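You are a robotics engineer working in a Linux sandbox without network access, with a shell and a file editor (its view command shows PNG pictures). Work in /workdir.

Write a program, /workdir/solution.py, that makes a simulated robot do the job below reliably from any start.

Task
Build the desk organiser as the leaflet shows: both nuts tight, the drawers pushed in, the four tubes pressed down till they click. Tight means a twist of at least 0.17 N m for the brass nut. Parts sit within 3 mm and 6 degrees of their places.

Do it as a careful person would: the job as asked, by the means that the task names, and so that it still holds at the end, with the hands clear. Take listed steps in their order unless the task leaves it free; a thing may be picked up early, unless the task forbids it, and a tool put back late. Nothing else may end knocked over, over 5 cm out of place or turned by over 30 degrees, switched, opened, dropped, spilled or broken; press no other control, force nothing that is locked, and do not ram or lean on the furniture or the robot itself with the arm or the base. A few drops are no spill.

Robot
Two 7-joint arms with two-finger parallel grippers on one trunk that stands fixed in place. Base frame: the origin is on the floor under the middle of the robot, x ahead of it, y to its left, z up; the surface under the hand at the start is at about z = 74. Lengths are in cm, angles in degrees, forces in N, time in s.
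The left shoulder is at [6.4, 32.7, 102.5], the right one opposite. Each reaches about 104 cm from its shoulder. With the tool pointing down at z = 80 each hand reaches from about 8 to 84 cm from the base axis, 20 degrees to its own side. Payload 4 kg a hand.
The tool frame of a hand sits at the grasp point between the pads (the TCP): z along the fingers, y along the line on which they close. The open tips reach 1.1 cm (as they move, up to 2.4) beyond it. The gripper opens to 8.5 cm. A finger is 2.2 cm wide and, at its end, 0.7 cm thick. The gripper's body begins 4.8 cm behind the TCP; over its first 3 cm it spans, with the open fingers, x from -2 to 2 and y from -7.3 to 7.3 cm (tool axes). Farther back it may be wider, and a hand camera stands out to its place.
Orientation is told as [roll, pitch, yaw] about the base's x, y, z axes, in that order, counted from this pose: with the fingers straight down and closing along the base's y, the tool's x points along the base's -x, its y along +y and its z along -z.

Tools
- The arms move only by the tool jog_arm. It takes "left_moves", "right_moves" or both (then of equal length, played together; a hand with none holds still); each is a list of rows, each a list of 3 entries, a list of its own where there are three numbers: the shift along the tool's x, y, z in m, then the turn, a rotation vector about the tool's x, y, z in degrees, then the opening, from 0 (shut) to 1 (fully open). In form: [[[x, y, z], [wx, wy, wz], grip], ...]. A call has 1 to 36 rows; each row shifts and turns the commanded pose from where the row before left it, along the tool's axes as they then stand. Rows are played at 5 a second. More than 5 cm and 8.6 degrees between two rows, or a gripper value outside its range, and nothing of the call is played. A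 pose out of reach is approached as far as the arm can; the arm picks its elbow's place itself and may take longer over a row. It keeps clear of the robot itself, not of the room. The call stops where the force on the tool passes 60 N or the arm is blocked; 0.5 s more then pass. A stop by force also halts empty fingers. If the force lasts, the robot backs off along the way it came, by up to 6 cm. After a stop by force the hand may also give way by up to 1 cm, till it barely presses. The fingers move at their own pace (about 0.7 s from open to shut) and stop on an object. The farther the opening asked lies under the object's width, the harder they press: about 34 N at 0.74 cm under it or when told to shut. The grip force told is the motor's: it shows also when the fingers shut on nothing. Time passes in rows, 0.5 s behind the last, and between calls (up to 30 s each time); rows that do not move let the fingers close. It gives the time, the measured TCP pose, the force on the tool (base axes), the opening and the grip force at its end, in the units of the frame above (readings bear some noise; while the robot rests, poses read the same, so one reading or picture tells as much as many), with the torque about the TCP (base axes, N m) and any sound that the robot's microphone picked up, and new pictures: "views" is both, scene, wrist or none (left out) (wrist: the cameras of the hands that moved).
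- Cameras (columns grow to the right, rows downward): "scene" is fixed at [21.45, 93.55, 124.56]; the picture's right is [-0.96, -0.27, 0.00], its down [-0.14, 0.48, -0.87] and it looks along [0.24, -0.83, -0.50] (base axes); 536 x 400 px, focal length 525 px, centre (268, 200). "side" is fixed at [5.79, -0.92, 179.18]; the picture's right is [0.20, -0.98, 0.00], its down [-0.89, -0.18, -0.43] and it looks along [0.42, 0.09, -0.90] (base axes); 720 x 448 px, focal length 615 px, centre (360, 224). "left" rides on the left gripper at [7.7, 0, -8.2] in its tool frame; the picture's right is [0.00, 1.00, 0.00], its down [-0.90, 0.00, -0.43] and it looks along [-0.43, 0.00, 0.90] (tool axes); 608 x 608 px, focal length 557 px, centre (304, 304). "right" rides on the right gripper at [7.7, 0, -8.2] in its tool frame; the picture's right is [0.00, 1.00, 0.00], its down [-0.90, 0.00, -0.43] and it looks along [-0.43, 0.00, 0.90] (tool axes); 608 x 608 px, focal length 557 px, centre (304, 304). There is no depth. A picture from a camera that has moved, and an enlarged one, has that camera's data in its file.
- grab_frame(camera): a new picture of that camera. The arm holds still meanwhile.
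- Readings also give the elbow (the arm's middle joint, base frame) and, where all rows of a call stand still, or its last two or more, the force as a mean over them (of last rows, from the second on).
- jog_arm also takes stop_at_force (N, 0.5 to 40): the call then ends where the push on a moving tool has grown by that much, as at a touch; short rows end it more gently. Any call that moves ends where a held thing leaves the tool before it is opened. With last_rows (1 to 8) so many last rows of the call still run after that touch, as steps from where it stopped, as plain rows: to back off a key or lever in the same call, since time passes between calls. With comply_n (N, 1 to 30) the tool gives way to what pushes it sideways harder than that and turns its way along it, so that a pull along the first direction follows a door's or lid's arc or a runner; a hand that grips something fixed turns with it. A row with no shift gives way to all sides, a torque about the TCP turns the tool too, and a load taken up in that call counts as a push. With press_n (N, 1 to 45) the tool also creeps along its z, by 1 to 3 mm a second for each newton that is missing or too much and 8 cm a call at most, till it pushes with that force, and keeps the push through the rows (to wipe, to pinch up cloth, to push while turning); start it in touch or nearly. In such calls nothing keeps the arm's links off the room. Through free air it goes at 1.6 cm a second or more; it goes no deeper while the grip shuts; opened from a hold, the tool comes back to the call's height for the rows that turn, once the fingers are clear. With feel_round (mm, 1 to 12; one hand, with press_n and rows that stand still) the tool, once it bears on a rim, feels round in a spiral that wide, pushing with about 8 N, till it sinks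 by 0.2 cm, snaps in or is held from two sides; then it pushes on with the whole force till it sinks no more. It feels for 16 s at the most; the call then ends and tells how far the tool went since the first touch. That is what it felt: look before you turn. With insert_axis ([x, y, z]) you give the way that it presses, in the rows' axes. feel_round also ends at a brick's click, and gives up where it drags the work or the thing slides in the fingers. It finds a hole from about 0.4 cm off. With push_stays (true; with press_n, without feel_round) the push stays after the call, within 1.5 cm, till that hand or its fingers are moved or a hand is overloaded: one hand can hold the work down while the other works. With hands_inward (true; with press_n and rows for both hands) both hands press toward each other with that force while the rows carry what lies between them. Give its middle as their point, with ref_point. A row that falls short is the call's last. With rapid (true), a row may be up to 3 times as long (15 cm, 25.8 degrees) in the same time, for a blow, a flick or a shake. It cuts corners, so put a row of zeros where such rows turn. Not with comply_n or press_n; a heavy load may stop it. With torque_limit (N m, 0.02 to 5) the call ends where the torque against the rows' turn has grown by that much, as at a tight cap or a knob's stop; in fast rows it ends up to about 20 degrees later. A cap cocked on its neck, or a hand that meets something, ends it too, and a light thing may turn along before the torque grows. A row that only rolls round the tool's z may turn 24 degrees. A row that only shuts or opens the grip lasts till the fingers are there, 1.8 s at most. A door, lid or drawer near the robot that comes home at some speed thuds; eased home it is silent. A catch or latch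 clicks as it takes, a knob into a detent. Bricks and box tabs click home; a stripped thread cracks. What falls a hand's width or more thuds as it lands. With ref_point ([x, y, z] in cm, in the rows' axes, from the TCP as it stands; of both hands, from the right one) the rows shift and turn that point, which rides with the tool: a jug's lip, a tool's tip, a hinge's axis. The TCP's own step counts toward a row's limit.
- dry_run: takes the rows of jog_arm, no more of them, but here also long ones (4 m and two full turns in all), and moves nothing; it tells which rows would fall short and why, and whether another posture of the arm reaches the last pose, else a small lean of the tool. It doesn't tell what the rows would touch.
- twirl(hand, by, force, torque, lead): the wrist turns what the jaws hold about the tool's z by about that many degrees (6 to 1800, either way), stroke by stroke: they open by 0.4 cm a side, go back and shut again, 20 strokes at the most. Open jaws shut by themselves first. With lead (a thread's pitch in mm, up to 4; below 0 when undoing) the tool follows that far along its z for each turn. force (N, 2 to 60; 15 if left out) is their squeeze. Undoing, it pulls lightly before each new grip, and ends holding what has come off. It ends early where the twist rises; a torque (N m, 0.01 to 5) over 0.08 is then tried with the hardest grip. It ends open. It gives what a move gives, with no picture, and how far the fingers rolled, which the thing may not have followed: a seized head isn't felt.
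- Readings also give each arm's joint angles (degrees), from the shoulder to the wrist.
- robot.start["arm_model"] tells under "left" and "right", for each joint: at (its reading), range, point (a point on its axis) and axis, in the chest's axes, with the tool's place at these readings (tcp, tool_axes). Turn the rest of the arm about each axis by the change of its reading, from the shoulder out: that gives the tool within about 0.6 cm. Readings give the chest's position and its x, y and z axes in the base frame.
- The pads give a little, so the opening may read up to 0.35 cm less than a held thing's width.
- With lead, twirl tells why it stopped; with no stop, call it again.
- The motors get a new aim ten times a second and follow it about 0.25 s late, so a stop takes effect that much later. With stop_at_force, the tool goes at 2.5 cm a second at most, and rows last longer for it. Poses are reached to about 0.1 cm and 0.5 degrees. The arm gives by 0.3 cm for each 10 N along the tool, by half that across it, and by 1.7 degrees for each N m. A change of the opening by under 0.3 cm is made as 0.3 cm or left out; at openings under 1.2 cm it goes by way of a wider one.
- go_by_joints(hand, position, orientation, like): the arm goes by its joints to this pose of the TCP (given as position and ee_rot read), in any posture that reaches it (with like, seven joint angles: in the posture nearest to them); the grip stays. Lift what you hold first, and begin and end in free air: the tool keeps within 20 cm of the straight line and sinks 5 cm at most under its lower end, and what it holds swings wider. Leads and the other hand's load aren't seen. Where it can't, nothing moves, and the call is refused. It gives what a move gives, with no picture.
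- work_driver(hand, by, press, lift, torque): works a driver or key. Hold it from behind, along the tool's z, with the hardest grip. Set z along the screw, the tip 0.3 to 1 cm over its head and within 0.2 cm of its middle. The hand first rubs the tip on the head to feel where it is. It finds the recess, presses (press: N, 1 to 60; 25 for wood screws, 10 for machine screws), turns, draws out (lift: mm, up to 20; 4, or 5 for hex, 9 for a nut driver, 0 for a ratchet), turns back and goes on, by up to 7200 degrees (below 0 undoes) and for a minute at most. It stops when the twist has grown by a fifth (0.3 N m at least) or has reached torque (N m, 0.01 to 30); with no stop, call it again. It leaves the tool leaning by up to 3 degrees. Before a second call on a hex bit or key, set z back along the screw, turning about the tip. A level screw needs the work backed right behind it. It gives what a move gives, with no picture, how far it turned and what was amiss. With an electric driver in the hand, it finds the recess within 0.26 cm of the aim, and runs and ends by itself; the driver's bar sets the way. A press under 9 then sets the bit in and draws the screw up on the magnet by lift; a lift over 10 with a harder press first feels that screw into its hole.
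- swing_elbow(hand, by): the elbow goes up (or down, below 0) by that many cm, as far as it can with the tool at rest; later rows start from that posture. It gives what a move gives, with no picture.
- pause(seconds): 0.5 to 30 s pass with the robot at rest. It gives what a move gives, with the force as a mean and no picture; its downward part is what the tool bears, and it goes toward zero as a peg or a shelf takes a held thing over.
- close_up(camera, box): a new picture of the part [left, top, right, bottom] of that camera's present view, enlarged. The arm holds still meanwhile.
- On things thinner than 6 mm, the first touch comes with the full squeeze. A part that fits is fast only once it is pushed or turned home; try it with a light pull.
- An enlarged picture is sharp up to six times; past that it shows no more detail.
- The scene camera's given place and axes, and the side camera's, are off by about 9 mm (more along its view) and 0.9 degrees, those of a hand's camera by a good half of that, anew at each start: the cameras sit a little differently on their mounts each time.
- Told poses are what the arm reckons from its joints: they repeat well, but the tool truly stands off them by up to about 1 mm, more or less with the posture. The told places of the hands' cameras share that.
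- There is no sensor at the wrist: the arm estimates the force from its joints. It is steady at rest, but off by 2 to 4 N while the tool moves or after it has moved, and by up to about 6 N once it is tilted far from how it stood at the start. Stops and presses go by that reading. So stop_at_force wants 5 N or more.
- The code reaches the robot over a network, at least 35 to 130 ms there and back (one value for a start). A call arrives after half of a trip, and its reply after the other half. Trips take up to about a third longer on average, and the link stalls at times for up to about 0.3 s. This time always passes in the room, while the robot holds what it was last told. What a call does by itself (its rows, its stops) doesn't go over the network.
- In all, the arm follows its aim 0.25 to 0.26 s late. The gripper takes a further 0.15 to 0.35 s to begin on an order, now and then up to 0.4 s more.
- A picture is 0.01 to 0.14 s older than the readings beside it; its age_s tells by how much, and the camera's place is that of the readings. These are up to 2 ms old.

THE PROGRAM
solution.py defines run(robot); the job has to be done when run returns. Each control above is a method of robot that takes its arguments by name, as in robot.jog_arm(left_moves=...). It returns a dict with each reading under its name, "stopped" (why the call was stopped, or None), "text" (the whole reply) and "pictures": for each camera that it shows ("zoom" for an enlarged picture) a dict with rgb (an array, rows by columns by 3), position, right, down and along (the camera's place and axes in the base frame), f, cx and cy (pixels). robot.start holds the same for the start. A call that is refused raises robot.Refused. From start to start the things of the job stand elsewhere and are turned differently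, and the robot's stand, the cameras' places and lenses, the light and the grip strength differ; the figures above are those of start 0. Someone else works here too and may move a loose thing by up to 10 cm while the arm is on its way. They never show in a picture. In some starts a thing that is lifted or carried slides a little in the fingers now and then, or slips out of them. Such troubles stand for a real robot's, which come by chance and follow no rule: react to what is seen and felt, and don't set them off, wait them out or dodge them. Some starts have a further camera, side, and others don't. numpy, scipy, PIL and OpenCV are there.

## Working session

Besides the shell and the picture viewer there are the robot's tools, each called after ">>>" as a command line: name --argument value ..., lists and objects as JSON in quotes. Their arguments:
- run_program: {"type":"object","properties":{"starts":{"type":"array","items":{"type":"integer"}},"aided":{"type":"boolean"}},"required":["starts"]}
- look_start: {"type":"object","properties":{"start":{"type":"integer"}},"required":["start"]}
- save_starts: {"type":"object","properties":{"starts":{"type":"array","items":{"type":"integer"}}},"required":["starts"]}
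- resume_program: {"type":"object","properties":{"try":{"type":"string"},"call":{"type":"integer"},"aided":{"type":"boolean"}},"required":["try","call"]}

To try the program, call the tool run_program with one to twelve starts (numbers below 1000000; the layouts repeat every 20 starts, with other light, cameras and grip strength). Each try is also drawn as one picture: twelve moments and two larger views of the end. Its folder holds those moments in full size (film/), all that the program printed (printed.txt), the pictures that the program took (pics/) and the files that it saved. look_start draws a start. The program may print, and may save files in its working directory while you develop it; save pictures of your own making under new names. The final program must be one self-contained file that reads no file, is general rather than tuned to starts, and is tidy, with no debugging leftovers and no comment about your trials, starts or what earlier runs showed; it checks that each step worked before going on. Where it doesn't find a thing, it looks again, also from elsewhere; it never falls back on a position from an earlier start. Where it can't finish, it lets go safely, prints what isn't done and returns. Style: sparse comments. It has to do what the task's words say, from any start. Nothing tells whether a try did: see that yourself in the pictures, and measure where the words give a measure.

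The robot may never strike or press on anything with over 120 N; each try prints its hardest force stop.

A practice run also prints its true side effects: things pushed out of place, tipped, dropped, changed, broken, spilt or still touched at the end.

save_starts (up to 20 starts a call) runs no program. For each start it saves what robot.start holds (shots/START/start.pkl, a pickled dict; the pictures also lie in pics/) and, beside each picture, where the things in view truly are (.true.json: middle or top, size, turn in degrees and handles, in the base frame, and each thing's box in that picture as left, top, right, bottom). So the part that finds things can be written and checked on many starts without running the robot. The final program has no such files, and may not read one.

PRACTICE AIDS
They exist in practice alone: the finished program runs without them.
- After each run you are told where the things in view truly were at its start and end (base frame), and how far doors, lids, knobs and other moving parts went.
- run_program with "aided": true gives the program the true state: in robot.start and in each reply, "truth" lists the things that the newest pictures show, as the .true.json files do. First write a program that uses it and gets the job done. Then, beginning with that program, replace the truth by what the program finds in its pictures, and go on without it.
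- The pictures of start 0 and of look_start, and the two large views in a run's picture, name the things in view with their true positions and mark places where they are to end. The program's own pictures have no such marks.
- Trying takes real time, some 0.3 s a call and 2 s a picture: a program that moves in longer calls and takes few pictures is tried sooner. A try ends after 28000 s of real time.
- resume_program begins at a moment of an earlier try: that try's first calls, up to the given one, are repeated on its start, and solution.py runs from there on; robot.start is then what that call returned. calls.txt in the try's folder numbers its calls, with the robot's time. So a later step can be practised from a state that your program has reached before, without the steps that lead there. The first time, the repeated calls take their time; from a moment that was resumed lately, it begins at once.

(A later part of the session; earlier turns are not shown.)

```bash
cd /workdir && cat src/h_eyes.py src/i_handling.py
```

```text
KIT = {"divider": 1, "reel": 1, "drawer": 2, "wall": 3, "cheek": 2, "blue": 1, "pink": 1, "green": 1, "yellow": 1, "nut": 2}
# Views of the table: the spot from the floor's middle, the distance, the yaw and the pitch.
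LOOKS = [[(-8, 28, 44, 0, 10), (-5, 31, 34, -50, 5), (-7, -31, 44, 0, 10), (4, -33, 44, 45, 5)],
         [(-14, 29, 34, 40, 10), (-12, -34, 38, -30, 10), (8, -32, 38, 0, 15)]]


class Eyes:
    """Moving about over the table, and keeping the world up to date."""

    def __init__(self, robot):
        self.robot, self.world = robot, World()
        self.hands = self.left, self.right = Hand(robot, "left"), Hand(robot, "right")
        self.floor = self.deck = self.spare = None

    def other(self, hand):
        return self.right if hand is self.left else self.left

    def headroom(self, hand, start, goal):
        """The TCP's height at which the hand and its load pass over what stands between the two poses."""
        points = gripper(hand.width).corners
        if hand.load:
            points = np.vstack([points, hand.held @ hand.load.shape.corners])
        path = [start] + between(start, goal, step=3)
        points = np.vstack([points @ p.R.T for p in path])
        points = points[np.argsort(-np.hypot(*points[:, :2].T))]
        reach, low = np.hypot(*points[:, :2].T) + (3 if hand.load else 10), np.minimum.accumulate(points[:, 2])
        need = self.world.table - low[-1]
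        for thing in self.world.things:
            hull = thing.pose @ thing.shape.hull
            gaps = np.min([np.hypot(*(hull - p.p)[:, :2].T) for p in path], axis=0)
            over = np.searchsorted(-reach, -gaps)
            if thing.kind != "leaflet":
                need = (hull[:, 2] - low[over - 1])[over > 0].max(initial=need)
        return need + 2.0

    def go(self, hand, goal, then=(), alone=True):
        if alone:
            self.park(self.other(hand))
        hand.go(goal, then, self.headroom(hand, hand.aim, goal))

    def park(self, hand):
        spot = vec(26, 56 * hand.sign, 106)
        if norm(hand.aim.p - spot) > 3:
            upright = aligning(hand.aim.R[:, 2], -Z) @ hand.aim.R
            level = tool_pose(spot, heading(-upright[:, 0]))
            try:
                self.go(hand, level, alone=False)
            except Trouble:
                self.go(hand, tool_pose(spot), alone=False)

    def look_at(self, hand, target, distance, yaw=0.0, pitch=0.0):
        self.go(hand, hand.eased(view_pose(target, distance, yaw, pitch), target, 69))
        return hand.look()

    def looker(self, spot):
        """The free hand that is nearer to the spot, with its fingers out of the way."""
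        hand = min(self.hands, key=lambda h: norm(h.arm.shoulder - spot) + 1000 * bool(h.load))
        hand.set_opening(FULL_OPENING)
        return hand

    def watch(self, busy, target, bearing):
        """Brings the free hand's camera to look at the busy hand's work, from about that bearing on its own side."""
        hand, options = self.other(busy), []
        for yaw, pitch, distance in itertools.product(range(20, 111, 15), (-30, -20, -10, 0), (31, 35, 39, 44)):
            pose = view_pose(target, distance, self.floor.pose.yaw - hand.sign * yaw, pitch)
            options.append((hand.strain(pose) + ((pitch + 28) / 14) ** 2 + ((yaw - bearing) / 25) ** 2 + distance / 6, pose))
        for cost, pose in sorted(options, key=lambda o: o[0]):
            if (cost < np.inf and room_between(gripper(FULL_OPENING), pose, gripper(busy.width), busy.pose, 7) > 6
                    and self.world.room(gripper(FULL_OPENING), pose) > 1.4 and hand.can_go(pose, [], 92)):
                hand.set_opening(FULL_OPENING)
                self.go(hand, pose, alone=False)
                return hand
        raise Trouble(f"the {hand.side} camera cannot look at the work")

    def in_the_way(self, loads=True):
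        """The grippers and what they hold, as blockers."""
        return ([(gripper(h.width), h.pose, 0.15) for h in self.hands]
                + [(h.load.shape, h.pose @ h.held, 0.12) for h in self.hands if h.load and loads])

    def survey(self):
        world = self.world
        world.things.clear()
        for hand in self.hands:
            hand.set_opening(FULL_OPENING)
            hand.move(hand.aim.at_height(max(hand.aim.p[2], 104)))
        self.find_floor_and_deck()
        flats, heights = [self.floor, self.deck], []
        for hand in self.hands:
            middle = (self.floor.middle + self.deck.middle) / 2 + vec(0, 3 * hand.sign, -3.5)
            mine = []
            for yaw, pitch in ((0, -8), (-65, 0), (-20, 25), (55, 0), (25, -15), (-40, 10), (80, 10)):
                mine.append(self.look_at(hand, middle, 36, yaw * hand.sign, pitch))
                if len(mine) >= 4:
                    hand.mount, poses, agreed = calibrate(hand.mount, mine, flats)
                    if agreed >= 4:
                        break
            else:
                raise Trouble(f"the {hand.side} camera's pictures do not agree")
            hand.white = white_of([v.rgb for v in mine])
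            for thing, pose in zip(flats, poses):
                thing.pose = pose
            heights.append(poses[0].p[2])
            world.table = np.mean(heights)
        self.spare, self.floor.seat = self.deck.pose.p, Pose()
        world.add("leaflet", flat(*(self.floor.pose.p + 11 * X)))
        self.take_stock()

    def find_floor_and_deck(self):
        for hand, target in ((self.left, (50, 2)), (self.right, (48, -14)), (self.left, (48, 20)), (self.right, (62, 0))):
            view = self.look_at(hand, vec(*target, self.world.table), 52, 0, 5)
            for kind in ("deck", "floor"):
                if not self.world.all(kind):
                    fits = self.world.find(kind, [view], (20, -45), (85, 45), yaws=(-45, 45), loose=True)
                    if fits and fits[0].quality > 0.62 and fits[0].count > 250:
                        self.world.add(kind, flat(*fits[0].pose.p[:2], self.world.table, fits[0].pose.yaw))
            if self.world.all("floor") and self.world.all("deck"):
                self.floor, self.deck = self.world.all("floor") + self.world.all("deck")
                return
        raise Trouble("the floor and the deck were not found")

    def take_stock(self):
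        """Looks over both sides of the table, and from further places while something is missing."""
        base, views = vec(*self.floor.pose.p[:2], self.world.table + 2), []
        for looks in LOOKS:
            for hand in self.hands:
                hand.set_opening(FULL_OPENING)
                views += [self.look_at(hand, base + vec(x, y, 0), *rest) for x, y, *rest in looks if y * hand.sign > 0]
            if self.stock(views):
                break

    def stock(self, views):
        """Enters the boards and the loose parts that the pictures show; tells whether all are there."""
        world, middle, worst = self.world, self.floor.pose.p[:2], 1.0
        world.things = [t for t in world.things if t.seat or t.kind in ("deck", "leaflet")]
        for low, high in (((-32, 10), (22, 52)), ((-32, -52), (22, -10))):
            pose = world.find_board(views, middle + low, middle + high)
            if pose:
                world.add("board", pose)
        for kind, count in KIT.items():
            for loose in (False, True):
                missing = count - len(world.all(kind))
                for fit in world.find(kind, views, middle - (30, 52), middle + (26, 48), count=missing, loose=loose) if missing else ():
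                    world.add(kind, fit.pose)
                    worst = min(worst, fit.quality)
        return worst > 0.55 and all(len(world.all(kind)) == count for kind, count in {**KIT, "board": 2}.items())

    def seek(self, kind, near=None):
        """Looks for a loose part: round where it was last, then over the whole table."""
        base = self.floor.pose.p
        spots = ([] if near is None else [(near, 30)]) + [(base + vec(x, y, 0), 42) for x, y in
                                                          ((-8, 0), (-7, 29), (-8, -30), (8, -36), (8, 10), (-12, -44))]
        for spot, distance in spots:
            spot = vec(*spot[:2], self.world.table + 1)
            hand = self.looker(spot)
            views = [self.look_at(hand, spot, distance, yaw * hand.sign, 15) for yaw in (10, -50)]
            for fit in self.world.find(kind, views, spot[:2] - distance / 2, spot[:2] + distance / 2, loose=True):
                return self.world.add(kind, fit.pose)
        raise Trouble(f"no loose {kind} is to be seen")

    def fix_base(self, view):
        """Finds the organiser again in a picture."""
        world, extra = self.world, self.in_the_way()
        fit = world.fit_organiser(self.floor.pose, [view], extra)
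        if fit.support < 0.8:
            fits = [world.fit_organiser(pose, [view], extra, 0.25) for pose in shoves(view, fit.shape, self.floor.pose, fit.blockers)]
            best = max(fits + [world.fit_organiser(fit.pose, [view], extra, slack=4)], key=lambda f: f.support)
            fit = best if best.support > fit.support + 0.05 else fit
        if fit.support < 0.62 or fit.count < 20:
            raise Lost("the organiser is not where it was")
        self.move_base(fit.pose)

    def find_base(self):
        """Looks for the organiser round where it was last."""
        last, top = self.floor.pose, next((t for t in self.world.all("deck") if t.seat), self.floor)
        spots = lifted(grid(last.p[:2] - 13, last.p[:2] + 13, 1.0), last.p[2])
        hand = self.looker(last.p)
        for yaw, pitch in ((0, 5), (45, 10), (-45, 10)):
            view = self.look_at(hand, last.p + 3 * Z, 44, yaw, pitch)
            found = search(view, top.shape, top.seat, last.yaw + np.arange(-35, 36, 3.5), spots, 1.0)
            fits = [self.world.fit_organiser(pose @ top.seat.inv, [view], reach=0.8) for _, pose in found[:4]]
            fit = max(fits, key=lambda f: f.support, default=None)
            if fit and fit.support > 0.72:
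                return self.move_base(self.world.fit_organiser(fit.pose, [view]).pose)
        raise Trouble("the organiser is not to be seen")

    def move_base(self, pose):
        self.floor.pose = pose
        for thing in self.world.things:
            if thing.seat:
                thing.pose = pose @ thing.seat


class Handler(Eyes):
    """Taking parts, passing them from hand to hand and setting them down."""

    def __init__(self, robot):
        super().__init__(robot)
        self.planner = Planner(self.world, self.hands)

    def confirm(self, thing, pose, views):
        fit = self.world.refit(thing.kind, pose, views, [thing])
        if fit.support < 0.75:
            fit = max(fit, self.world.refit(thing.kind, pose, views[-1:], [thing]), key=lambda f: f.support)
        spot, rivals = (pose @ thing.shape.middle)[:2], []
        if thing.kind == "nut":
            rivals.append((self.world.refit("nut", fit.pose @ Pose(1.8 * Z, turn(Y, 180)), views, [thing]), 0.03))
        if fit.support < 0.8:
            rivals += [(f, 0.12) for f in self.world.find(thing.kind, views[-1:], spot - 3, spot + 3, [thing], loose=True)]
        for other, lead in rivals:
            if other.support > max(fit.support + lead, 0.7):
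                thing.pose = other.pose
                raise Trouble(f"the {thing.kind} lies otherwise than it seemed")
        if fit.support < 0.55 or fit.colour < 0.4:
            self.world.things.remove(thing)
            self.seek(thing.kind, thing.middle)
            raise Trouble(f"the {thing.kind} is not where it was")
        thing.pose = fit.pose
        return fit.pose

    def pick(self, thing, stance, later):
        hand, grasp = stance.hand, stance.grasp
        hand.set_opening(grasp.opening)
        self.go(hand, stance.hover, later)
        views = [hand.look()]
        pose = self.confirm(thing, stance.pose, views)
        hand.move((pose @ grasp.tool).along(-3.0))
        views.append(hand.look())
        pose = self.confirm(thing, pose, views)
        self.grip(hand, thing, grasp, pose)
        self.world.things.remove(thing)
        hand.move(hand.aim.up(1.5), step=0.5)

    def grip(self, hand, thing, grasp, pose):
        tool = pose @ grasp.tool
        hand.move(tool.along(-2.6))
        hand.touch(tool, 8, 0.5)
        if hand.pose.gap(tool)[0] > 0.3:
            raise Trouble(f"the fingers met something on their way to the {thing.kind}")
        hand.set_opening(0)
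        if abs(hand.width - grasp.width) > 0.3:
            hand.set_opening(grasp.opening)
            raise Trouble(f"the fingers missed the {thing.kind}")
        held = hand.pose.inv @ pose
        R = aligning(held.R @ grasp.tool.R[:, 1], Y) @ held.R
        hand.load, hand.grasp, hand.held = thing, grasp, Pose(held @ grasp.point * (1, 0, 1) - R @ grasp.point, R)

    def put_off(self, hand):
        """Enters the held part among the things on the table."""
        thing, hand.load = hand.load, None
        thing.pose = hand.pose @ hand.held
        self.world.things.append(thing)
        return thing

    def let_go(self, hand):
        hand.set_opening(hand.grasp.opening)
        hand.move(hand.aim.along(-HOVER))

    def feel_hold(self, hand, view, doubt=0.0):
        """Finds how the part sits in the fingers; tells whether it has slid or turned between the pads."""
        own = norm(view.tool.p - hand.pose.p) < 1
        tool = view.tool if own else hand.pose
        shape, pose, point = hand.load.shape, tool @ hand.held, hand.grasp.point
        blockers = [] if own else self.in_the_way(loads=False) + self.world.blockers()

        def fitted(start, down, swing):
            about = np.eye(6)
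            about[:3, 3:] = -np.radians(np.cross(np.eye(3), point))
            prior = spread(vec(0.1, 0.06, down) + doubt, (0.7, swing, 0.5), (tool.inv @ start).R.T)
            if hand.load.kind in ROUND:
                prior[3:, 3:] += 10 * np.outer(ROUND[hand.load.kind], ROUND[hand.load.kind])
            return Fit(shape, start, [view], about.T @ prior @ about, blockers, 0.25 + doubt)

        stayed = fitted(pose, 0.07, 1.5)
        fits = [fitted(p, 0.25, 4) for p in slides(view, shape, pose, point, tool, blockers)]
        fits = [f for f in fits if f.support > stayed.support + 0.06
                and (not own or (f.pose @ point - pose @ point) @ tool.R[:, 2] > -0.06)]
        fit = max(fits, key=lambda f: f.support, default=stayed)
        if fit.support < 0.5:
            raise Trouble(f"the {hand.load.kind} is not made out in the fingers")
        hand.held = tool.inv @ fit.pose
        return fit is not stayed

    def look_at_hold(self, hand, target):
        """Lets the other hand's camera see the held part from the side, with the organiser as the mark."""
        view, base = self.watch(hand, target, 70).look(), self.floor.pose
        self.fix_base(view)
        shift = base @ self.floor.pose.inv
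        if norm(shift @ target - target) < 0.4:
            view.tool, view.camera = shift @ view.tool, shift @ view.camera
            self.move_base(base)
            self.feel_hold(hand, view)
        else:
            self.feel_hold(hand, view, 0.1)

    def pass_on(self, give, take, later):
        giver, taker = give.hand, take.hand
        thing = giver.load
        self.go(giver, give.tool, [give.hover])
        self.feel_hold(giver, giver.look())
        taker.set_opening(take.grasp.opening)
        pose = giver.pose @ giver.held @ give.pose.inv @ take.pose
        self.go(taker, (pose @ take.grasp.tool).along(-HOVER - 4), later, alone=False)
        views = []
        for back in (HOVER + 4, HOVER - 1, 3.0):
            taker.move((pose @ take.grasp.tool).along(-back))
            views.append(taker.look())
        fit = self.world.fit(thing.kind, pose, views, extra=self.in_the_way(loads=False), reach=0.3, slack=0.6)
        self.grip(taker, thing, take.grasp, fit.pose if fit.support > 0.65 else pose)
        giver.load = None
        giver.set_opening(give.grasp.opening)
        giver.move(giver.aim.along(-HOVER - 3))

    def set_down(self, hand, place):
        self.go(hand, place.tool.up(3), [place.tool, place.hover])
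        with contextlib.suppress(Trouble):
            self.feel_hold(hand, hand.look())
        below = (place.pose @ hand.load.shape.corners)[:, 2].min()
        low = min((hand.aim @ hand.held @ hand.load.shape.corners)[:, 2].min() - below,
                  (hand.aim @ gripper(hand.width).corners)[:, 2].min() - self.world.table - 0.05)
        hand.touch(hand.aim.up(-low), 7, 0.3)
        self.put_off(hand)
        self.let_go(hand)

    def free_spots(self, thing, near):
        """Places on the bare table with room for the thing and the fingers, nearest first."""
        spots = sorted(grid((-6, -12), (4, 12), 2) + near[:2], key=lambda s: norm((s - near[:2]) * (2, 1)))
        points = np.vstack([circle(r * (thing.shape.radius + 2), n=16) for r in (0.3, 0.65, 1)])
        return [s for s in spots if all(clearance(t.shape.prisms, t.pose.inv @ lifted(points + s, self.world.table + 0.6)).min() > 0.5
                                        for t in self.world.things if t is not thing)]

    def layings(self, thing):
        """For each way to rest, from upright on, poses on the free table: in front of the organiser, or close by."""
        spots = self.free_spots(thing, self.spare)[:2] + [s for s in self.free_spots(thing, thing.middle)[:1]
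                                                          if norm(s - thing.middle[:2]) < 5]
        for rest in sorted((r[0] for r in RESTS[thing.kind] if not r[3]), key=lambda r: r.tilt):
            yield [flat(*spot, self.world.table, yaw) @ rest for spot in spots
                   for yaw in (range(0, 360, 45) if rest.tilt or thing.kind != "nut" else (0,))]

    def put_away(self, hand):
        """Sets the held part down where it came from or on the free table."""
        thing = hand.load
        pose = hand.aim @ hand.held
        low = (pose @ thing.shape.corners)[:, 2].min() - self.world.table
        as_held = [Pose((*spot, pose.p[2] - low), pose.R) for spot in self.free_spots(thing, self.spare)[:3]]
        for goals in [[thing.pose], *self.layings(thing), as_held]:
            for place in self.planner.stances(thing.kind, goals, hand, hand.grasp, []):
                return self.set_down(hand, place)
        raise Trouble(f"there is no place to set the {thing.kind} down")

    def relay(self, thing, picks, suits):
        """Sets a part down on the free table in a pose that suits, or from which it can be turned nearer to upright."""
        ahead = []
        for goals in self.layings(thing):
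            pairs = [pair for goal in goals for pair in self.planner.direct(thing, picks, [goal], fine=False)[:2]]
            for pick, place in sorted(pairs, key=lambda p: p[0].cost + p[1].cost + p[0].pose.gap(p[1].pose)[0] / 10)[:24]:
                later = [pick.tool, pick.tool.up(HOVER), place.tool.up(HOVER), place.tool, place.hover]
                if pick.hand.can_go(pick.hover, later, 92):
                    then = self.planner.picks(thing, place.pose)
                    if suits(then) or (place.pose.tilt < thing.pose.tilt - 20 and self.planner.direct(thing, then, ahead, fine=False)):
                        self.pick(thing, pick, later)
                        self.set_down(pick.hand, place)
                        return True
            ahead = goals[::3]
        return False
```

```bash
cd /workdir && cat src/j_builder.py
```

```text
PITCH, NUT_GAP, FREE_TURN, SNUG, TIGHT = 0.08, 0.45, 1770, 0.06, 0.25
DRAWER_OUT = 4.6


class Job:
    def __init__(self, name, kind, x, y, z):
        self.name, self.kind, self.seat = name, kind, flat(x, y, z)
        self.thing, self.turned, self.tries = None, 0.0, 0
        self.done = self.doubtful = self.checked = self.clicked = False
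        # Where the hand lets go of the part.
        self.first = self.seat.shifted({"drawer": -DRAWER_OUT * X, "nut": 0.35 * Z}.get(kind, 0))
        self.entry = {"deck": 1.8, "nut": 0.9, "reel": 1.7}.get(kind, 0.8)
        # From here the part does not hide the places that it goes into.
        self.peek = {"deck": vec(4, 0, 6), "wall": vec(0, -2 if y > 5 else 2, 3.2),
                     "drawer": vec(-6.5, 0, 5)}.get(kind, (self.entry + 2) * Z)


def leaflet_steps():
    return [[Job(f"{side} wall", "wall", 0, y, FLOOR_TOP) for side, y in (("right", -10), ("middle", 0), ("left", 10))],
            [Job("deck", "deck", 0, 0, FLOOR_TOP + WALL_HEIGHT)],
            [Job(f"{side} nut", "nut", *rod, DECK_TOP) for side, rod in zip(("left", "right"), RODS)],
            [Job(f"{side} drawer", "drawer", -0.5, y, FLOOR_TOP) for side, y in (("left", 5), ("right", -5))],
            [Job(f"{colour} tube", colour, *hole, DECK_TOP) for colour, hole in TUBE_HOLES.items()],
            [Job(f"{side} cheek", "cheek", 0, y, DECK_TOP) for side, y in (("inner", -2.8), ("outer", -5.6))]
            + [Job("divider", "divider", 0, -8.2, DECK_TOP)],
            [Job("reel", "reel", 0, -4.2, DECK_TOP + 3.1)]]


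def rolls(tool):
    return [tool @ Pose(R=turn(Z, a)) for a in (85, 0, -85, 0)]


class Builder(Handler):
    def __init__(self, robot):
        super().__init__(robot)
        self.steps = leaflet_steps()
        self.jobs = sum(self.steps, [])

    def build(self):
        self.persist("survey", self.survey)
        self.assemble()

    def assemble(self):
        for _ in range(3):
            for step in self.steps:
                self.take(step)
            self.persist("last look", self.review)
            if all(job.done for job in self.jobs):
                break

    def take(self, step):
        """A part that cannot be got at waits till the others of its step are out of the way."""
        for attempt in range(4):
            if attempt == 2:
                self.persist("new survey", self.take_stock)
            for job in step:
                if not job.done:
                    with contextlib.suppress(Blocked):
                        self.install(job)
            if all(job.done for job in step):
                return
        raise Trouble("a part cannot be got at")

    def install(self, job):
        def step():
            try:
                if not job.thing:
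                    self.build_in(*self.fetch(job), job)
                if not job.checked:
                    self.check(job, self.look_at(self.looker(job.thing.middle), job.thing.middle, 28, 0, -5))
                self.finish(job)
                job.done = True
            finally:
                job.doubtful = True

        self.persist(job.name, step)
        for hand in self.hands:
            hand.shunned.clear()

    def persist(self, name, step):
        trouble = None
        for _ in range(9):
            try:
                if trouble:
                    self.recover(trouble)
                return step()
            except (Trouble, self.robot.Refused) as error:
                print(f"{name}: {error}")
                if isinstance(error, Blocked):
                    raise
                trouble = error
        raise Trouble(f"{name}: given up")

    def leave(self):
        """Sets down what is still held and takes the hands clear."""
        def clear():
            for hand in self.hands:
                if hand.load:
                    self.put_away(hand)
            for hand in self.hands:
                self.park(hand)

        self.persist("clearing the hands", clear)

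    def recover(self, trouble):
        """Backs the hands off and brings the world up to date."""
        lost = []
        for hand in self.hands:
            try:
                hand.call("pause", seconds=0.5)
            except Dropped:
                lost.append((hand.load.kind, hand.pose.p))
                hand.load = None
        for hand in sorted(self.hands, key=lambda h: bool(h.load)):
            if hand.aim.p[2] < 97:
                hand.move(hand.aim.up(3) if hand.load else hand.aim.along(-HOVER))
        if isinstance(trouble, Lost):
            self.find_base()
        for kind, spot in lost:
            self.seek(kind, spot)

    def goal(self, job):
        return self.floor.pose @ (job.first if job.kind == "drawer" else job.seat)

    def path_of(self, job, place):
        """The poses that the tool passes while it builds the part in."""
        start = place.tool.shifted(self.floor.pose.R @ job.peek)
        if job.kind == "drawer":
            return [start, start.at_height(place.tool.p[2]), place.tool, place.hover]
        return [start, place.tool.up(job.peek[2]), place.tool, *(rolls(place.tool) if job.kind == "nut" else ()), place.hover]

    def fetch(self, job):
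        """Gets a part for the job into a hand, in a grasp that it can be built in with."""
        for hand in self.hands:
            if hand.load:
                job.tries += 1
                for place in self.planner.stances(job.kind, [self.goal(job)], hand, hand.grasp, [], 3):
                    start, *later = self.path_of(job, place)
                    if job.tries % 4 and hand.can_go(start, later, 92):
                        return hand, place
                self.put_away(hand)
        for _ in range(4):
            loose = [t for t in self.world.all(job.kind) if not t.seat] or [self.seek(job.kind)]
            options = []
            for thing in sorted(loose, key=lambda t: norm(t.middle - self.floor.pose.p) + t.pose.tilt):
                if thing.pose.tilt > 10:
                    self.world.things.remove(thing)
                    thing = self.seek(job.kind, thing.middle)
                options.append((thing, self.planner.picks(thing)))
                for pick, later, meeting, place in self.ways(job, *options[-1]):
                    self.pick(thing, pick, later)
                    if meeting:
                        self.pass_on(*meeting)
                        job.doubtful = True
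                    return place.hand, place
            if not any(self.relay(t, picks, lambda then: any(self.ways(job, t, then))) for t, picks in options):
                break
        raise Blocked(f"no way to hold the {job.name} was found")

    def ways(self, job, thing, picks):
        """Plans that take the thing to the job's place, in one hand or passed on to the other."""
        goals = [self.goal(job)]
        for pick, place in self.planner.direct(thing, picks, goals)[:8]:
            later = [pick.tool, pick.tool.up(HOVER), *self.path_of(job, place)]
            if pick.hand.can_go(pick.hover, later, 92):
                yield pick, later, None, place
        spot = vec(np.clip(self.spare[0], 40, 50), np.clip(self.spare[1], -6, 6), self.world.table + 17)
        for pick in sorted(picks, key=lambda s: s.cost)[:6] if job.kind not in ("nut", "reel", "drawer", "deck") else ():
            for give, take in itertools.islice(self.planner.meetings(job.kind, pick, spot), 8):
                for place in self.planner.stances(job.kind, goals, take.hand, take.grasp, [thing], 2):
                    first, second = [pick.tool, pick.tool.up(HOVER), give.tool, give.hover], [take.tool, *self.path_of(job, place)]
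                    if pick.hand.can_go(pick.hover, first, 92) and take.hand.can_go(take.hover, second, 92):
                        yield pick, first, (give, take, second), place

    def aim(self, hand, job, view, doubt=0.0):
        """Finds the organiser and the held part in a picture; gives the tool's pose with the part at its place."""
        job.doubtful |= self.feel_hold(hand, view, doubt)
        self.fix_base(view)
        return self.tool_for(job, hand, hand.pose @ hand.held)

    def tool_for(self, job, hand, near):
        return min((self.goal(job) @ k for k in likenesses(job.kind)), key=lambda p: p.gap(near)[1]) @ hand.held.inv

    def build_in(self, hand, place, job):
        if job.kind == "drawer":
            return self.slide_in(hand, place, job)
        force, rest = {"nut": (6, 0.68), "reel": (6, 0.25)}.get(job.kind, (14, 0.25))
        self.go(hand, self.tool_for(job, hand, place.pose).shifted(self.floor.pose.R @ job.peek), self.path_of(job, place)[1:])
        goal = self.aim(hand, job, hand.look())
        hand.move(goal.up(job.peek[2]), goal.up(job.entry + 1.2))
        if job.doubtful and job.kind != "nut":
            self.look_at_hold(hand, self.goal(job).p + 2 * Z)
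            goal = self.tool_for(job, hand, hand.pose @ hand.held)
        corners = hand.held @ hand.load.shape.corners
        heights = (goal @ corners)[:, 2]
        hand.settle(goal.up(job.entry + 0.4), corners[heights < heights.min() + 0.7])
        clicks = hand.clicks
        for radius in (0, 0.15, 0.25, 0.35):
            if radius:
                hand.wiggle(radius, min(force / 30, hand.aim.p[2] - goal.p[2]))
            hand.touch(goal.up(-0.3), force)
            if hand.pose.p[2] - goal.p[2] < rest or hand.clicks > clicks:
                break
        else:
            raise Trouble(f"the {job.kind} does not go into its place")
        if job.kind in TUBE_LENGTHS:
            if hand.clicks == clicks:
                hand.touch(hand.aim.up(-1.5), 30, 0.15)
            job.clicked = hand.clicks > clicks
        self.enter(job, hand)
        if job.kind == "nut":
            self.twirl(hand, job, 360, SNUG)
        else:
            self.let_go(hand)
        self.check(job, hand.look())

    def enter(self, job, hand):
        """Counts the held part as built in."""
        job.thing, job.turned, job.checked = self.put_off(hand), 0.0, False
        job.thing.seat = job.first
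        self.move_base(self.floor.pose)

    def slide_in(self, hand, place, job):
        """Enters the drawer under the other hand's camera; the organiser is too light to stop a wrong push."""
        def out(by, rise=0.14):
            return goal.shifted(self.floor.pose.R @ vec(-by, 0, rise))

        goal = self.tool_for(job, hand, place.pose)
        self.go(hand, out(6.5, 5), self.path_of(job, place)[1:])
        watcher = self.watch(hand, self.goal(job) @ vec(-2, 0, 3), 45)
        goal = self.aim(hand, job, watcher.look(), 0.1)
        hand.move(out(6.5, 5), out(5.6, 0.6))
        for _ in range(2):
            goal = self.aim(hand, job, watcher.look(), 0.1)
            hand.settle(out(5.4), hand.held @ hand.load.shape.corners, self.floor.pose.R[:, 0])
        base = self.floor.pose
        try:
            for by in (3.4, 0):
                hand.touch(out(by), 8, 0.3)
                self.fix_base(watcher.look())
                if norm(hand.pose.p - out(by).p) > 0.5 or norm(self.floor.pose @ job.seat.p - base @ job.seat.p) > 0.3:
                    raise Trouble("the drawer does not go into its bay")
        except Trouble:
            hand.move(out(6.5))
            raise
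        self.enter(job, hand)
        self.let_go(hand)
        self.check(job, watcher.look())

    def measure(self, job, thing, view, slack=2.0):
        """The part's fit in the picture, and its pose counted from its place."""
        others = [(t.shape, t.pose, -0.025) for t in self.world.things if t.seat and t is not thing] + self.in_the_way()
        fit = self.world.fit(job.kind, thing.pose, [view], [t for t in self.world.things if t.seat] + [thing], others, slack=slack)
        off = min(((self.floor.pose @ job.seat).inv @ fit.pose @ k for k in likenesses(job.kind)), key=lambda p: Pose().gap(p)[1])
        return fit, off

    def check(self, job, view):
        """Looks whether the part that was let go sits at its place."""
        self.fix_base(view)
        fit, off = self.measure(job, job.thing, view)
        miss = norm(off.p + job.seat.p - job.first.p)
        job.checked = job.clicked or (fit.support > 0.55 and miss < {"nut": 0.45, "drawer": 0.5}.get(job.kind, 0.25) and off.tilt < 4)
        if not job.checked:
            job.thing.seat, job.thing.pose, job.thing = None, fit.pose, None
            raise Trouble(f"the {job.kind} does not sit at its place")

    def finish(self, job):
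        if job.kind == "drawer":
            self.push_home(job)
        elif job.kind in TUBE_LENGTHS and not job.clicked:
            self.press_down(job)
        elif job.kind == "nut":
            # A nut that bears on the deck alone levers its other end up, so both stop short of it at first.
            while job.turned < FREE_TURN:
                self.screw(job, min(720, FREE_TURN + 6 - job.turned), SNUG)
            other = next(j for j in self.jobs if j.kind == "nut" and j is not job)
            if other.thing:
                for nut, torque in ((job, SNUG), (other, TIGHT), (job, TIGHT), (other, TIGHT)):
                    if not any(self.screw(nut, 640, torque) for _ in range(4)):
                        raise Trouble(f"the {nut.name} does not get tight")

    def twirl(self, hand, job, by, torque):
        """Screws a nut on; tells whether the twist rose to the torque."""
        text = hand.call("twirl", by=by, force=20, torque=torque, lead=10 * PITCH)["text"]
        rolled = re.search(r"fingers rolled: (-?[\d.]+)", text)
        job.turned += float(rolled.group(1)) if rolled else by
        hand.opening = hand.width if hand.width > 3 else 0.0
        hand.set_opening(grasps("nut")[0].opening)
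        hand.move(hand.aim.along(-3.5))
        if "nothing" in text:
            raise Trouble("the fingers lost the nut")
        return "rose to the torque" in text

    def come_to(self, job, grasp, then):
        """Brings a hand over a part that is built in."""
        options = [s for hand in self.hands for s in self.planner.stances(job.kind, [job.thing.pose], hand, grasp, [job.thing], 5)]
        for stance in sorted(options, key=lambda s: s.cost + s.hand.aim.gap(s.tool)[0] / 30):
            later = [stance.tool, *then(stance.tool)]
            if stance.hand.can_go(stance.hover, later, 92):
                stance.hand.set_opening(grasp.opening)
                self.go(stance.hand, stance.tool.along(-3.5), later)
                return stance
        raise Trouble(f"no hand reaches the {job.name}")

    def press_down(self, job):
        """Presses on a tube's rim with the fingertips."""
        grasp = Grasp((0, 0, TUBE_LENGTHS[job.kind] + 0.5), Y, -Z, 0, 1.7, 0)
        stance = self.come_to(job, grasp, lambda tool: [tool.up(-2)])
        hand, clicks = stance.hand, stance.hand.clicks
        self.fix_base(hand.look())
        tool = Pose(job.thing.pose @ grasp.tool.p, stance.tool.R)
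        hand.move(tool)
        hand.touch(tool.up(-2), 35, 0.15)
        hand.move(tool.up(3))
        job.clicked = hand.clicks > clicks
        if not job.clicked:
            raise Trouble("no click was heard")

    def screw(self, job, by, torque):
        """Turns a nut that is on its rod."""
        grasp, nut = grasps("nut")[0], job.thing
        nut.seat = job.seat.up(max(NUT_GAP - PITCH * job.turned / 360, 0))
        self.move_base(self.floor.pose)
        stance = self.come_to(job, grasp, rolls)
        hand = stance.hand
        view = hand.look()
        self.fix_base(view)
        fit, off = self.measure(job, nut, view)
        if fit.support < 0.55 or norm(off.p[:2]) > 0.3:
            self.world.things.remove(nut)
            job.thing = None
            raise Trouble("the nut is not on its rod")
        if off.p[2] - (nut.seat.p - job.seat.p)[2] > 0.22:
            job.turned -= 360
        tool = Pose(nut.pose @ grasp.tool.p, stance.tool.R)
        hand.settle(tool.along(-1.6))
        hand.touch(tool, 8, 0.4)
        if hand.pose.gap(tool)[0] > 0.3:
            raise Trouble("the fingers met something on their way to the nut")
        return self.twirl(hand, job, by, torque) and off.p[2] < 0.35

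    def push_home(self, job):
        """Pushes the drawer in by its knob with the fingertips."""
        drawer = job.thing

        def pushing(out, pitch):
            R = tool_pose(KNOB, self.floor.pose.yaw, pitch).R
            return Pose(self.floor.pose @ job.seat @ (KNOB - vec(out, 0, 0.25)) - R @ vec(-1.1, 0, tip_reach(0)), R)

        def cost(option):
            hand, pitch = option
            room = self.world.room(gripper(0), pushing(0, pitch), [drawer])
            return hand.strain(pushing(0, pitch)) + hand.aim.gap(pushing(0, pitch))[0] / 15 + 10 * max(0.6 - room, 0)

        hand, pitch = min(itertools.product(self.hands, (-4, -15, -30)), key=cost)
        hand.set_opening(0)
        out = job.seat.p[0] - drawer.seat.p[0]
        self.go(hand, pushing(out + 1.5, pitch), [pushing(0, pitch)])
        for beyond in (0.15, 0.3):
            hand.touch(pushing(-beyond, pitch), 8, 0.25)
            hand.move(pushing(2, pitch), pushing(4, pitch).up(14))
            view = hand.look()
            drawer.seat = job.seat
            self.move_base(self.floor.pose)
            self.fix_base(view)
            fit, off = self.measure(job, drawer, view, 0.1)
            if fit.support > 0.55 and norm(off.p[1:]) < 0.3 and off.p[0] > -0.15:
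                return
            hand.move(pushing(2, pitch))
        raise Trouble("the drawer does not go in")

    def review(self):
        """Looks whether the parts that only rest in the organiser are still at their places."""
        middle = self.floor.pose @ vec(-2, -2, 6)
        hand, amiss = self.looker(middle), [job for job in self.jobs if job.kind in ("drawer", "cheek", "divider", "reel")]
        for yaw in (0, 25, -25):
            view = self.look_at(hand, middle, 35, yaw)
            self.fix_base(view)
            for job in list(amiss):
                fit, off = self.measure(job, job.thing, view, 0.3)
                if fit.count < 20 or (fit.support > 0.5 and norm(off.p) < 0.3):
                    amiss.remove(job)
            if not amiss:
                return
        for job in amiss:
            print(f"{job.name}: no longer at its place")
            job.done = False
            if job.kind == "drawer":
                job.thing.seat = job.first
            else:
                self.world.things.remove(job.thing)
                job.thing = None


def run(robot):
    builder = Builder(robot)
    for step in (builder.build, builder.leave):
        try:
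            step()
        except Trouble as error:
            print(error)
    left = [job.name for job in builder.jobs if not job.done]
    print("Not done: " + ", ".join(left) if left else "The organiser is built.")
```

```bash
cd /workdir && sed -n 28,68p src/e_vision.py; cat dev/trace.py dev/off.py dev/resume.sh dev/make.sh dev/rr.py dev/ed.py dev/lg.sh; cat tmp/t4.py
```

```text
    def __init__(self, picture, tcp, mount, opening, white=None):
        axes = Rotation.from_matrix(np.array([picture["right"], picture["down"], picture["along"]]).T).as_matrix()
        self.tool = Pose(tcp, axes @ CAMERA.R.T)
        self.camera = self.tool @ mount
        self.f, self.centre = picture["f"], vec(picture["cx"], picture["cy"]) - 0.5
        self.rgb, self.fingers = np.asarray(picture["rgb"]), gripper(opening)
        self.white = white_of([self.rgb]) if white is None else white
        self.size = vec(*self.rgb.shape[1::-1])
        self.smooth = cv2.GaussianBlur(np.float32(self.rgb), (0, 0), 0.8) + 12
        self.paints = {}

    def project(self, points):
        q = (points - self.camera.p) @ self.camera.R
        return q[..., :2] / np.maximum(q[..., 2:], 0.5) * self.f + self.centre

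    def on_level(self, pixels, z):
        pixels = np.atleast_2d(pixels)
        rays = lifted((pixels - self.centre) / self.f, 1) @ self.camera.R.T
        return self.camera.p + rays * ((z - self.camera.p[2]) / np.minimum(rays[:, 2:], -0.05))

    def inside(self, pixels, border=3):
        return ((pixels > border) & (pixels < self.size - 1 - border)).all(-1)

    def scale(self, point):
        return self.f / max(norm(point - self.camera.p), 1.0)

    def blind(self):
        """The fingers and the picture's border."""
        mask = np.ones(self.rgb.shape[:2], np.uint8)
        mask[2:-2, 2:-2] = 0
        for prism in self.fingers.prisms[5:]:
            cv2.fillConvexPoly(mask, cv2.convexHull(np.int32(self.project(self.tool @ prism.corners))), 1)
        return cv2.dilate(mask, np.ones((5, 5), np.uint8)) > 0

    def chroma(self):
        logs = np.log(cv2.GaussianBlur(np.float32(self.rgb), (0, 0), 1.1) / np.float32(self.white) + 0.06)
        return logs[..., :2] - logs[..., 1:]

    def paint(self, name):


# ---- dev only ----
import pickle, time, traceback, os
np.set_printoptions(precision=2, suppress=True, linewidth=200)
LOG = open('log.txt', 'w')
T0 = time.process_time()
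NOW = {'t': 0, 'calls': 0, 'pic': 0}
def note(*a):
    print(f"[{NOW['t']:.0f} c{NOW['calls']} cpu{time.process_time()-T0:.0f}]", *a, file=LOG, flush=True)
def P(p): return f"{p.p} y{p.yaw:.1f} t{p.tilt:.1f}"
class Spy:
    def __init__(s, r): s.r = r; s.start = r.start; s.Refused = r.Refused
    def __getattr__(s, name):
        def f(**k):
            NOW['calls'] += 1
            try: r = getattr(s.r, name)(**k)
            except s.r.Refused as e:
                note('REFUSED', name, e); raise
            NOW['t'] = r.get('t', NOW['t']) or NOW['t']
            side = k.get('hand') or ('left' if 'left_moves' in k else 'right')
            extra = [l for l in r['text'].split('\n') if l.strip() and not l.startswith(('stops so far', 't:', 'left_', 'right_', 'chest', 'left joints', 'right joints'))]
            extra = [l.replace("the force on the tool changed by as much as was asked; the commanded pose now lies on the row's line, as far along as the tool got", 'FORCE') for l in extra]
            opts = {a: b for a, b in k.items() if not a.endswith('_moves') and a not in ('like', 'position', 'orientation', 'hand')}
            if name == 'grab_frame': pass
            elif name == 'dry_run':
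                if 'fall short' in r['text']: note('    dry', side, r['text'][:150].replace('\n', ' '))
            else:
                n = len(k.get(side + '_moves', []))
                note('   ' + ('!' if opts or extra else ' '), name[:5], side[0], n, opts or '', np.array(r[side + '_position']), np.array(r[side + '_ee_rot']), 'F', np.array(r[side + '_force']), 'w', r[side + '_width'], r[side + '_finger_force'],
                     'q', np.round(r[side + '_joint angles']).astype(int) if name != 'jog_arm' or n > 8 else '', extra or '')
            return r
        return f
VIEWS = []
_look = Hand.look
def look(self):
    v = _look(self); v.n = NOW['pic'] = len(VIEWS)
    VIEWS.append(dict(side=self.side, tool=(v.tool.p, v.tool.R), width=self.width, call=NOW['calls'], f=v.f, t=NOW['t']))
    cv2.imwrite(f'v{v.n:03d}.png', v.rgb[..., ::-1]); note('  look', v.n, self.side, P(v.tool))
    return v
Hand.look = look
class _K(dict):
    def __missing__(s, k): return 'organiser'
KINDS = _K({id(s): k for k, s in SHAPES.items()})
FITS = []
def keep(fit, tag, before=None):
    FITS.append(dict(tag=tag, kind=KINDS[id(fit.shape)], pose=(fit.pose.p, fit.pose.R), views=[v.n for v in fit.views], cams=[(v.camera.p, v.camera.R) for v in fit.views], q=fit.quality, before=before and (before.p, before.R), members=[(KINDS[id(s)], p.p, p.R) for s, p in fit.shape.members],
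                     blockers=[(KINDS[id(s)] if id(s) in KINDS else round(2 * s.prisms[5].outline[:, 0].min(), 1), p.p, p.R, m) for s, p, m in fit.blockers]))
    note('  FIT', len(FITS) - 1, tag, KINDS[id(fit.shape)], [v.n for v in fit.views], P(fit.pose), f'q{fit.quality:.2f} s{fit.support:.2f} c{fit.colour:.2f} n{fit.count}', '' if before is None else f'd{before.offset(fit.pose)}')
def wrapm(cls, name, after=None, before=None):
    if not hasattr(cls, name): return
    g = getattr(cls, name)
    def f(self, *a, **k):
        c = before(self, *a, **k) if before else None
        r = g(self, *a, **k)
        if after: after(self, r, c, *a, **k)
        return r
    setattr(cls, name, f)
INFIND = [0]
def _b(s, *a, **k): INFIND[0] += 1
def _a(s, r, c, kind, *a, **k):
    INFIND[0] -= 1
    for f in r: keep(f, 'find')
    if not r: note('  find', kind, 'nothing')
wrapm(World, 'find', _a, _b)
wrapm(World, 'fit', lambda s, r, c, kind, pose, *a, **k: INFIND[0] or keep(r, 'fit', pose))
def _a2(s, r, c, kind, pose, *a, **k):
    INFIND[0] -= 1; INFIND[0] or keep(r, 'refit', pose)
wrapm(World, 'refit', _a2, _b)
RECENT = []
wrapm(Fit, '__init__', lambda s, r, c, *a, **k: (RECENT.append(s), RECENT.__delitem__(slice(0, -8))))
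def _held(s, r, c, hand, view, *a, **k):
    f = min(RECENT, key=lambda f: norm((hand.pose @ hand.held).offset(f.pose)))
    keep(f, 'SLID' if r else 'held', hand.pose @ c); note('     in tool', Pose(hand.held @ hand.grasp.point).p, turn_of(hand.held.R @ hand.grasp.tool.R), [round(g.support, 2) for g in RECENT[-5:]])
wrapm(Builder, 'feel_hold', _held, lambda s, hand, *a, **k: hand.held)
wrapm(World, 'fit_organiser', lambda s, r, c, pose, *a, **k: keep(r, 'base', pose))
wrapm(Builder, 'measure', lambda s, r, c, job, *a: note('     off', job.name, r[1].p, turn_of(r[1].R)))
wrapm(Builder, 'aim', lambda s, r, c, *a: note('     goal', r.p))
def U(p): return p and (p.p.tolist(), p.R.tolist())
def save_state(s):
    st = dict(table=s.world.table, spare=list(s.spare), things=[(t.kind, U(t.pose), U(t.seat)) for t in s.world.things],
              jobs=[s.world.things.index(j.thing) if j.thing in s.world.things else None for j in s.jobs], done=[(j.done, j.turned) for j in s.jobs],
              hands=[(U(h.mount), list(h.white), U(h.aim), h.opening) for h in s.hands], model=s.robot.start['arm_model'])
    pickle.dump(st, open(f"state_{NOW['calls']}.pkl", 'wb'))
def load_state(robot, blob):
    import base64
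    st = pickle.loads(base64.b64decode(blob)); V = lambda u: u and Pose(*u)
    if 'arm_model' not in robot.start: robot.start['arm_model'] = st['model']
    s = Builder(robot); s.world.table, s.spare = st['table'], np.array(st['spare'])
    for k, p, seat in st['things']: s.world.add(k, V(p)).seat = V(seat)
    s.floor, s.deck = s.world.all('floor')[0], s.world.all('deck')[0]; s.floor.seat = Pose()
    for j, i, d in zip(s.jobs, st['jobs'], st['done']): j.thing, (j.done, j.turned) = (None if i is None else s.world.things[i]), (d if isinstance(d, tuple) else (d, 0))
    for j in s.jobs: j.checked = bool(j.thing)
    for h, (m, w, aim, o) in zip(s.hands, st['hands']): h.mount, h.white, h.aim, h.opening = V(m), np.array(w), V(aim), o
    return s
wrapm(Builder, 'install', None, lambda s, job: (note('=== JOB', job.name), save_state(s)))
wrapm(Hand, 'wiggle', None, lambda s, r, d: note(' WIGGLE', r, round(d, 2)))
def S(s): return f"{s.hand.side} tool {s.tool.p} yaw {heading(-s.tool.R[:,0]):.0f} tilt {angle(s.tool.R[:,2],-Z):.0f} pt {s.grasp.point} w {s.grasp.width} cost {s.cost:.2f}"
wrapm(Builder, 'pick', None, lambda s, t, st, *a: note(' PICK', t.kind, S(st)))
wrapm(Builder, 'build_in', None, lambda s, h, st, *a: note(' PLACE', S(st)))
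wrapm(Builder, 'set_down', None, lambda s, h, st=None, *a: note(' SETDOWN', st and S(st)))
wrapm(Builder, 'pass_on', None, lambda s, a, b, *c: note(' PASS', S(a), '->', S(b)))
_cal = calibrate
def calibrate(m, v, t):
    r = _cal(m, v, t); note('CAL', CAMERA.offset(r[0]), [P(p) for p in r[1]], r[2]); return r
_print = print
def print(*a, **k):
    if 'file' in k or str(a[0]).startswith(('Not done', 'The org')): _print(*[str(x)[:50] if 'file' not in k else x for x in a], **k)
    if 'file' not in k: note('PRINT', *a)
_init = Builder.__init__
B = []
def init(self, robot):
    _init(self, robot); B.append(self)
Builder.__init__ = init
_run = run
def run(robot):
    try: (DEV if 'DEV' in globals() else _run)(Spy(robot))
    except Exception:
        note(traceback.format_exc()); _print(traceback.format_exc().strip().split('\n')[-1])
    finally:
        note('END'); pickle.dump(dict(views=VIEWS, fits=FITS, mounts={h.side: (h.mount.p, h.mount.R, h.white) for h in B[0].hands}), open('trace.pkl', 'wb'))
# offline: B=state('015_start104',174) gives a Builder on a fake robot
exec(open('/workdir/dev/rr.py').read())
import base64,re
class FakeRobot:
    class Refused(Exception): pass
    def __init__(s,n): s.start=pickle.load(open(f'/workdir/shots/{n%20}/start.pkl','rb'))
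_t=open('/workdir/dev/trace.py').read()
exec(_t[_t.index('def load_state'):_t.index("wrapm(Builder, 'install'")])
exec(_t[_t.index('def S(s)'):_t.index("wrapm(Builder, 'pick'")])
def P(p): return f"{p.p} y{p.yaw:.1f} t{p.tilt:.1f}"
def state(run,call):
    d=sorted(glob.glob(f'/workdir/runs/{run}*'))[0]; n=int(re.search(r'start(\d+)',d)[1])
    return load_state(FakeRobot(n),base64.b64encode(open(f'{d}/state_{call}.pkl','rb').read()))
#!/bin/bash
# resume.sh RUNPREFIX CALL [extra.py]: solution.py that goes on from a saved state
cd /workdir
f=$(ls runs/$1*/state_$2.pkl | head -1)
{ echo "BLOB = '$(base64 -w0 $f)'"; if [ -n "$3" ]; then cat $3; else echo "def DEV(robot):
    NOW['calls'] = $2
    b = load_state(robot, BLOB); b.assemble(); b.leave()"; fi; } > tmp/_res.py
dev/make.sh tmp/_res.py
#!/bin/bash
# make.sh [final | extra dev files]
cd /workdir
if [ "$1" = final ]; then cat src/*.py > solution.py; else cat src/*.py dev/trace.py "$@" > solution.py; fi
python -m py_compile solution.py
# load a run: R=load('runs/006_start0'); R.view(n)
exec(open('/workdir/dev/lib.py').read())
from PIL import Image
class Run:
    def __init__(s,d):
        if not d.startswith('runs'): d=sorted(glob.glob(f'/workdir/runs/{d}*'))[0]
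        s.d=d; s.t=pickle.load(open(d+'/trace.pkl','rb'))
    def view(s,n):
        v=s.t['views'][n]; p,R,white=s.t['mounts'][v['side']]
        tool=Pose(*v['tool']); ax=tool.R@CAMERA.R
        rgb=np.array(Image.open(f'{s.d}/v{n:03d}.png').convert('RGB'))
        w=View(dict(rgb=rgb,right=ax[:,0],down=ax[:,1],along=ax[:,2],f=v['f'],cx=304,cy=304),tool.p,Pose(p,R),v['width'],white); w.n=n; w.side=v['side']
        return w
    def fit(s,i,k=-1,up=2,crop=True):
        f=s.t['fits'][i]; v=s.view(f['views'][k]); v.camera=Pose(*f['cams'][k]); pose=Pose(*f['pose'])
        shape=SHAPES.get(f['kind'])
        if shape is None:
            ms=[(k,SHAPES[k],Pose(p,R)) for k,p,R in f['members']]; pl=("floor", "wall", "deck", "cheek", "divider")
            shape=Assembly([m[1:] for m in ms if m[0] in pl],[m[1:] for m in ms if m[0] not in pl]); shape.corners=shape.edges[:,:3]
        im=overlay(v,[(shape,pose)],[(SHAPES.get(k) or gripper(k),Pose(p,R),m) for k,p,R,m in f['blockers']],up)
        if crop:
            u=v.project(pose@shape.corners)*up; a=np.clip(u.min(0)-30,0,608*up).astype(int); b=np.clip(u.max(0)+30,0,608*up).astype(int)
            if (b-a).min()>10: im=im[a[1]:b[1],a[0]:b[0]]
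        return (f"{i} {f['tag']} {f['kind']} q{f['q']:.2f}",im)
def sub(f,a,b,n=1):
    f='/workdir/'+(f if '/' in f else [g for g in __import__('glob').glob('src/*.py') if g.startswith('src/'+f)][0])
    s=open(f).read(); assert a in s,(f,a); open(f,'w').write(s.replace(a,b,n))

def cut(f,a,b,new):
    import glob
    f=[g for g in glob.glob('/workdir/src/*.py') if g.startswith('/workdir/src/'+f)][0]; s=open(f).read(); i=s.index(a); j=s.index(b,i+1) if b else len(s)
    open(f,'w').write(s[:i]+new+s[j:])
#!/bin/bash
# lg.sh RUN FROMCALL TOCALL: log between calls (ALL=1: plain moves too)
f=$(ls -d /workdir/runs/$1* | tail -1)/log.txt
awk -v a="$2" -v b="$3" '{c=substr($2,2)+0} /^\[/{p=(c>=a&&c<=b)} p' $f | sed -E 's/^\[[0-9]+ (c[0-9]+) cpu[0-9]+\]/\1/; s/ +/ /g; s/\[ /[/g; s/ \]/]/g; s/ q $//; s/ q +$//; s/stop_at_force/saf/; s/jog_a //' | if [ -z "$ALL" ]; then grep -vE '^c[0-9]+ ([lr] [0-9]+ |look )'; else cat; fi | cut -c1-${W:-250}
exec(open('dev/off.py').read())
B=state('020_start128',201); h=B.left; a=h.arm
job=[j for j in B.jobs if j.name=='right nut'][0]
t=[t for t in B.world.all('nut') if not t.seat][0]; print(P(t.pose))
picks=B.planner.picks(t); print(len(picks))
g=B.goal(job)
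for gr in grasps('nut')[:4]:
    for hand in B.hands:
        s=Stance(hand,gr,g,0); print(hand.side,hand.strain(s.tool),hand.strain(s.hover),norm(hand.arm.stretch(s.tool)),norm(hand.arm.stretch(s.hover)),B.planner.room(s,[t]))
pairs=B.planner.direct(t,picks,[g]); print(len(pairs))
for pick,place in pairs[:3]:
    later=[pick.tool, pick.tool.up(HOVER), *B.path_of(job, place)]
    print([pick.hand.can_go(pick.hover,later[:k],92) for k in range(1,len(later)+1)])
```

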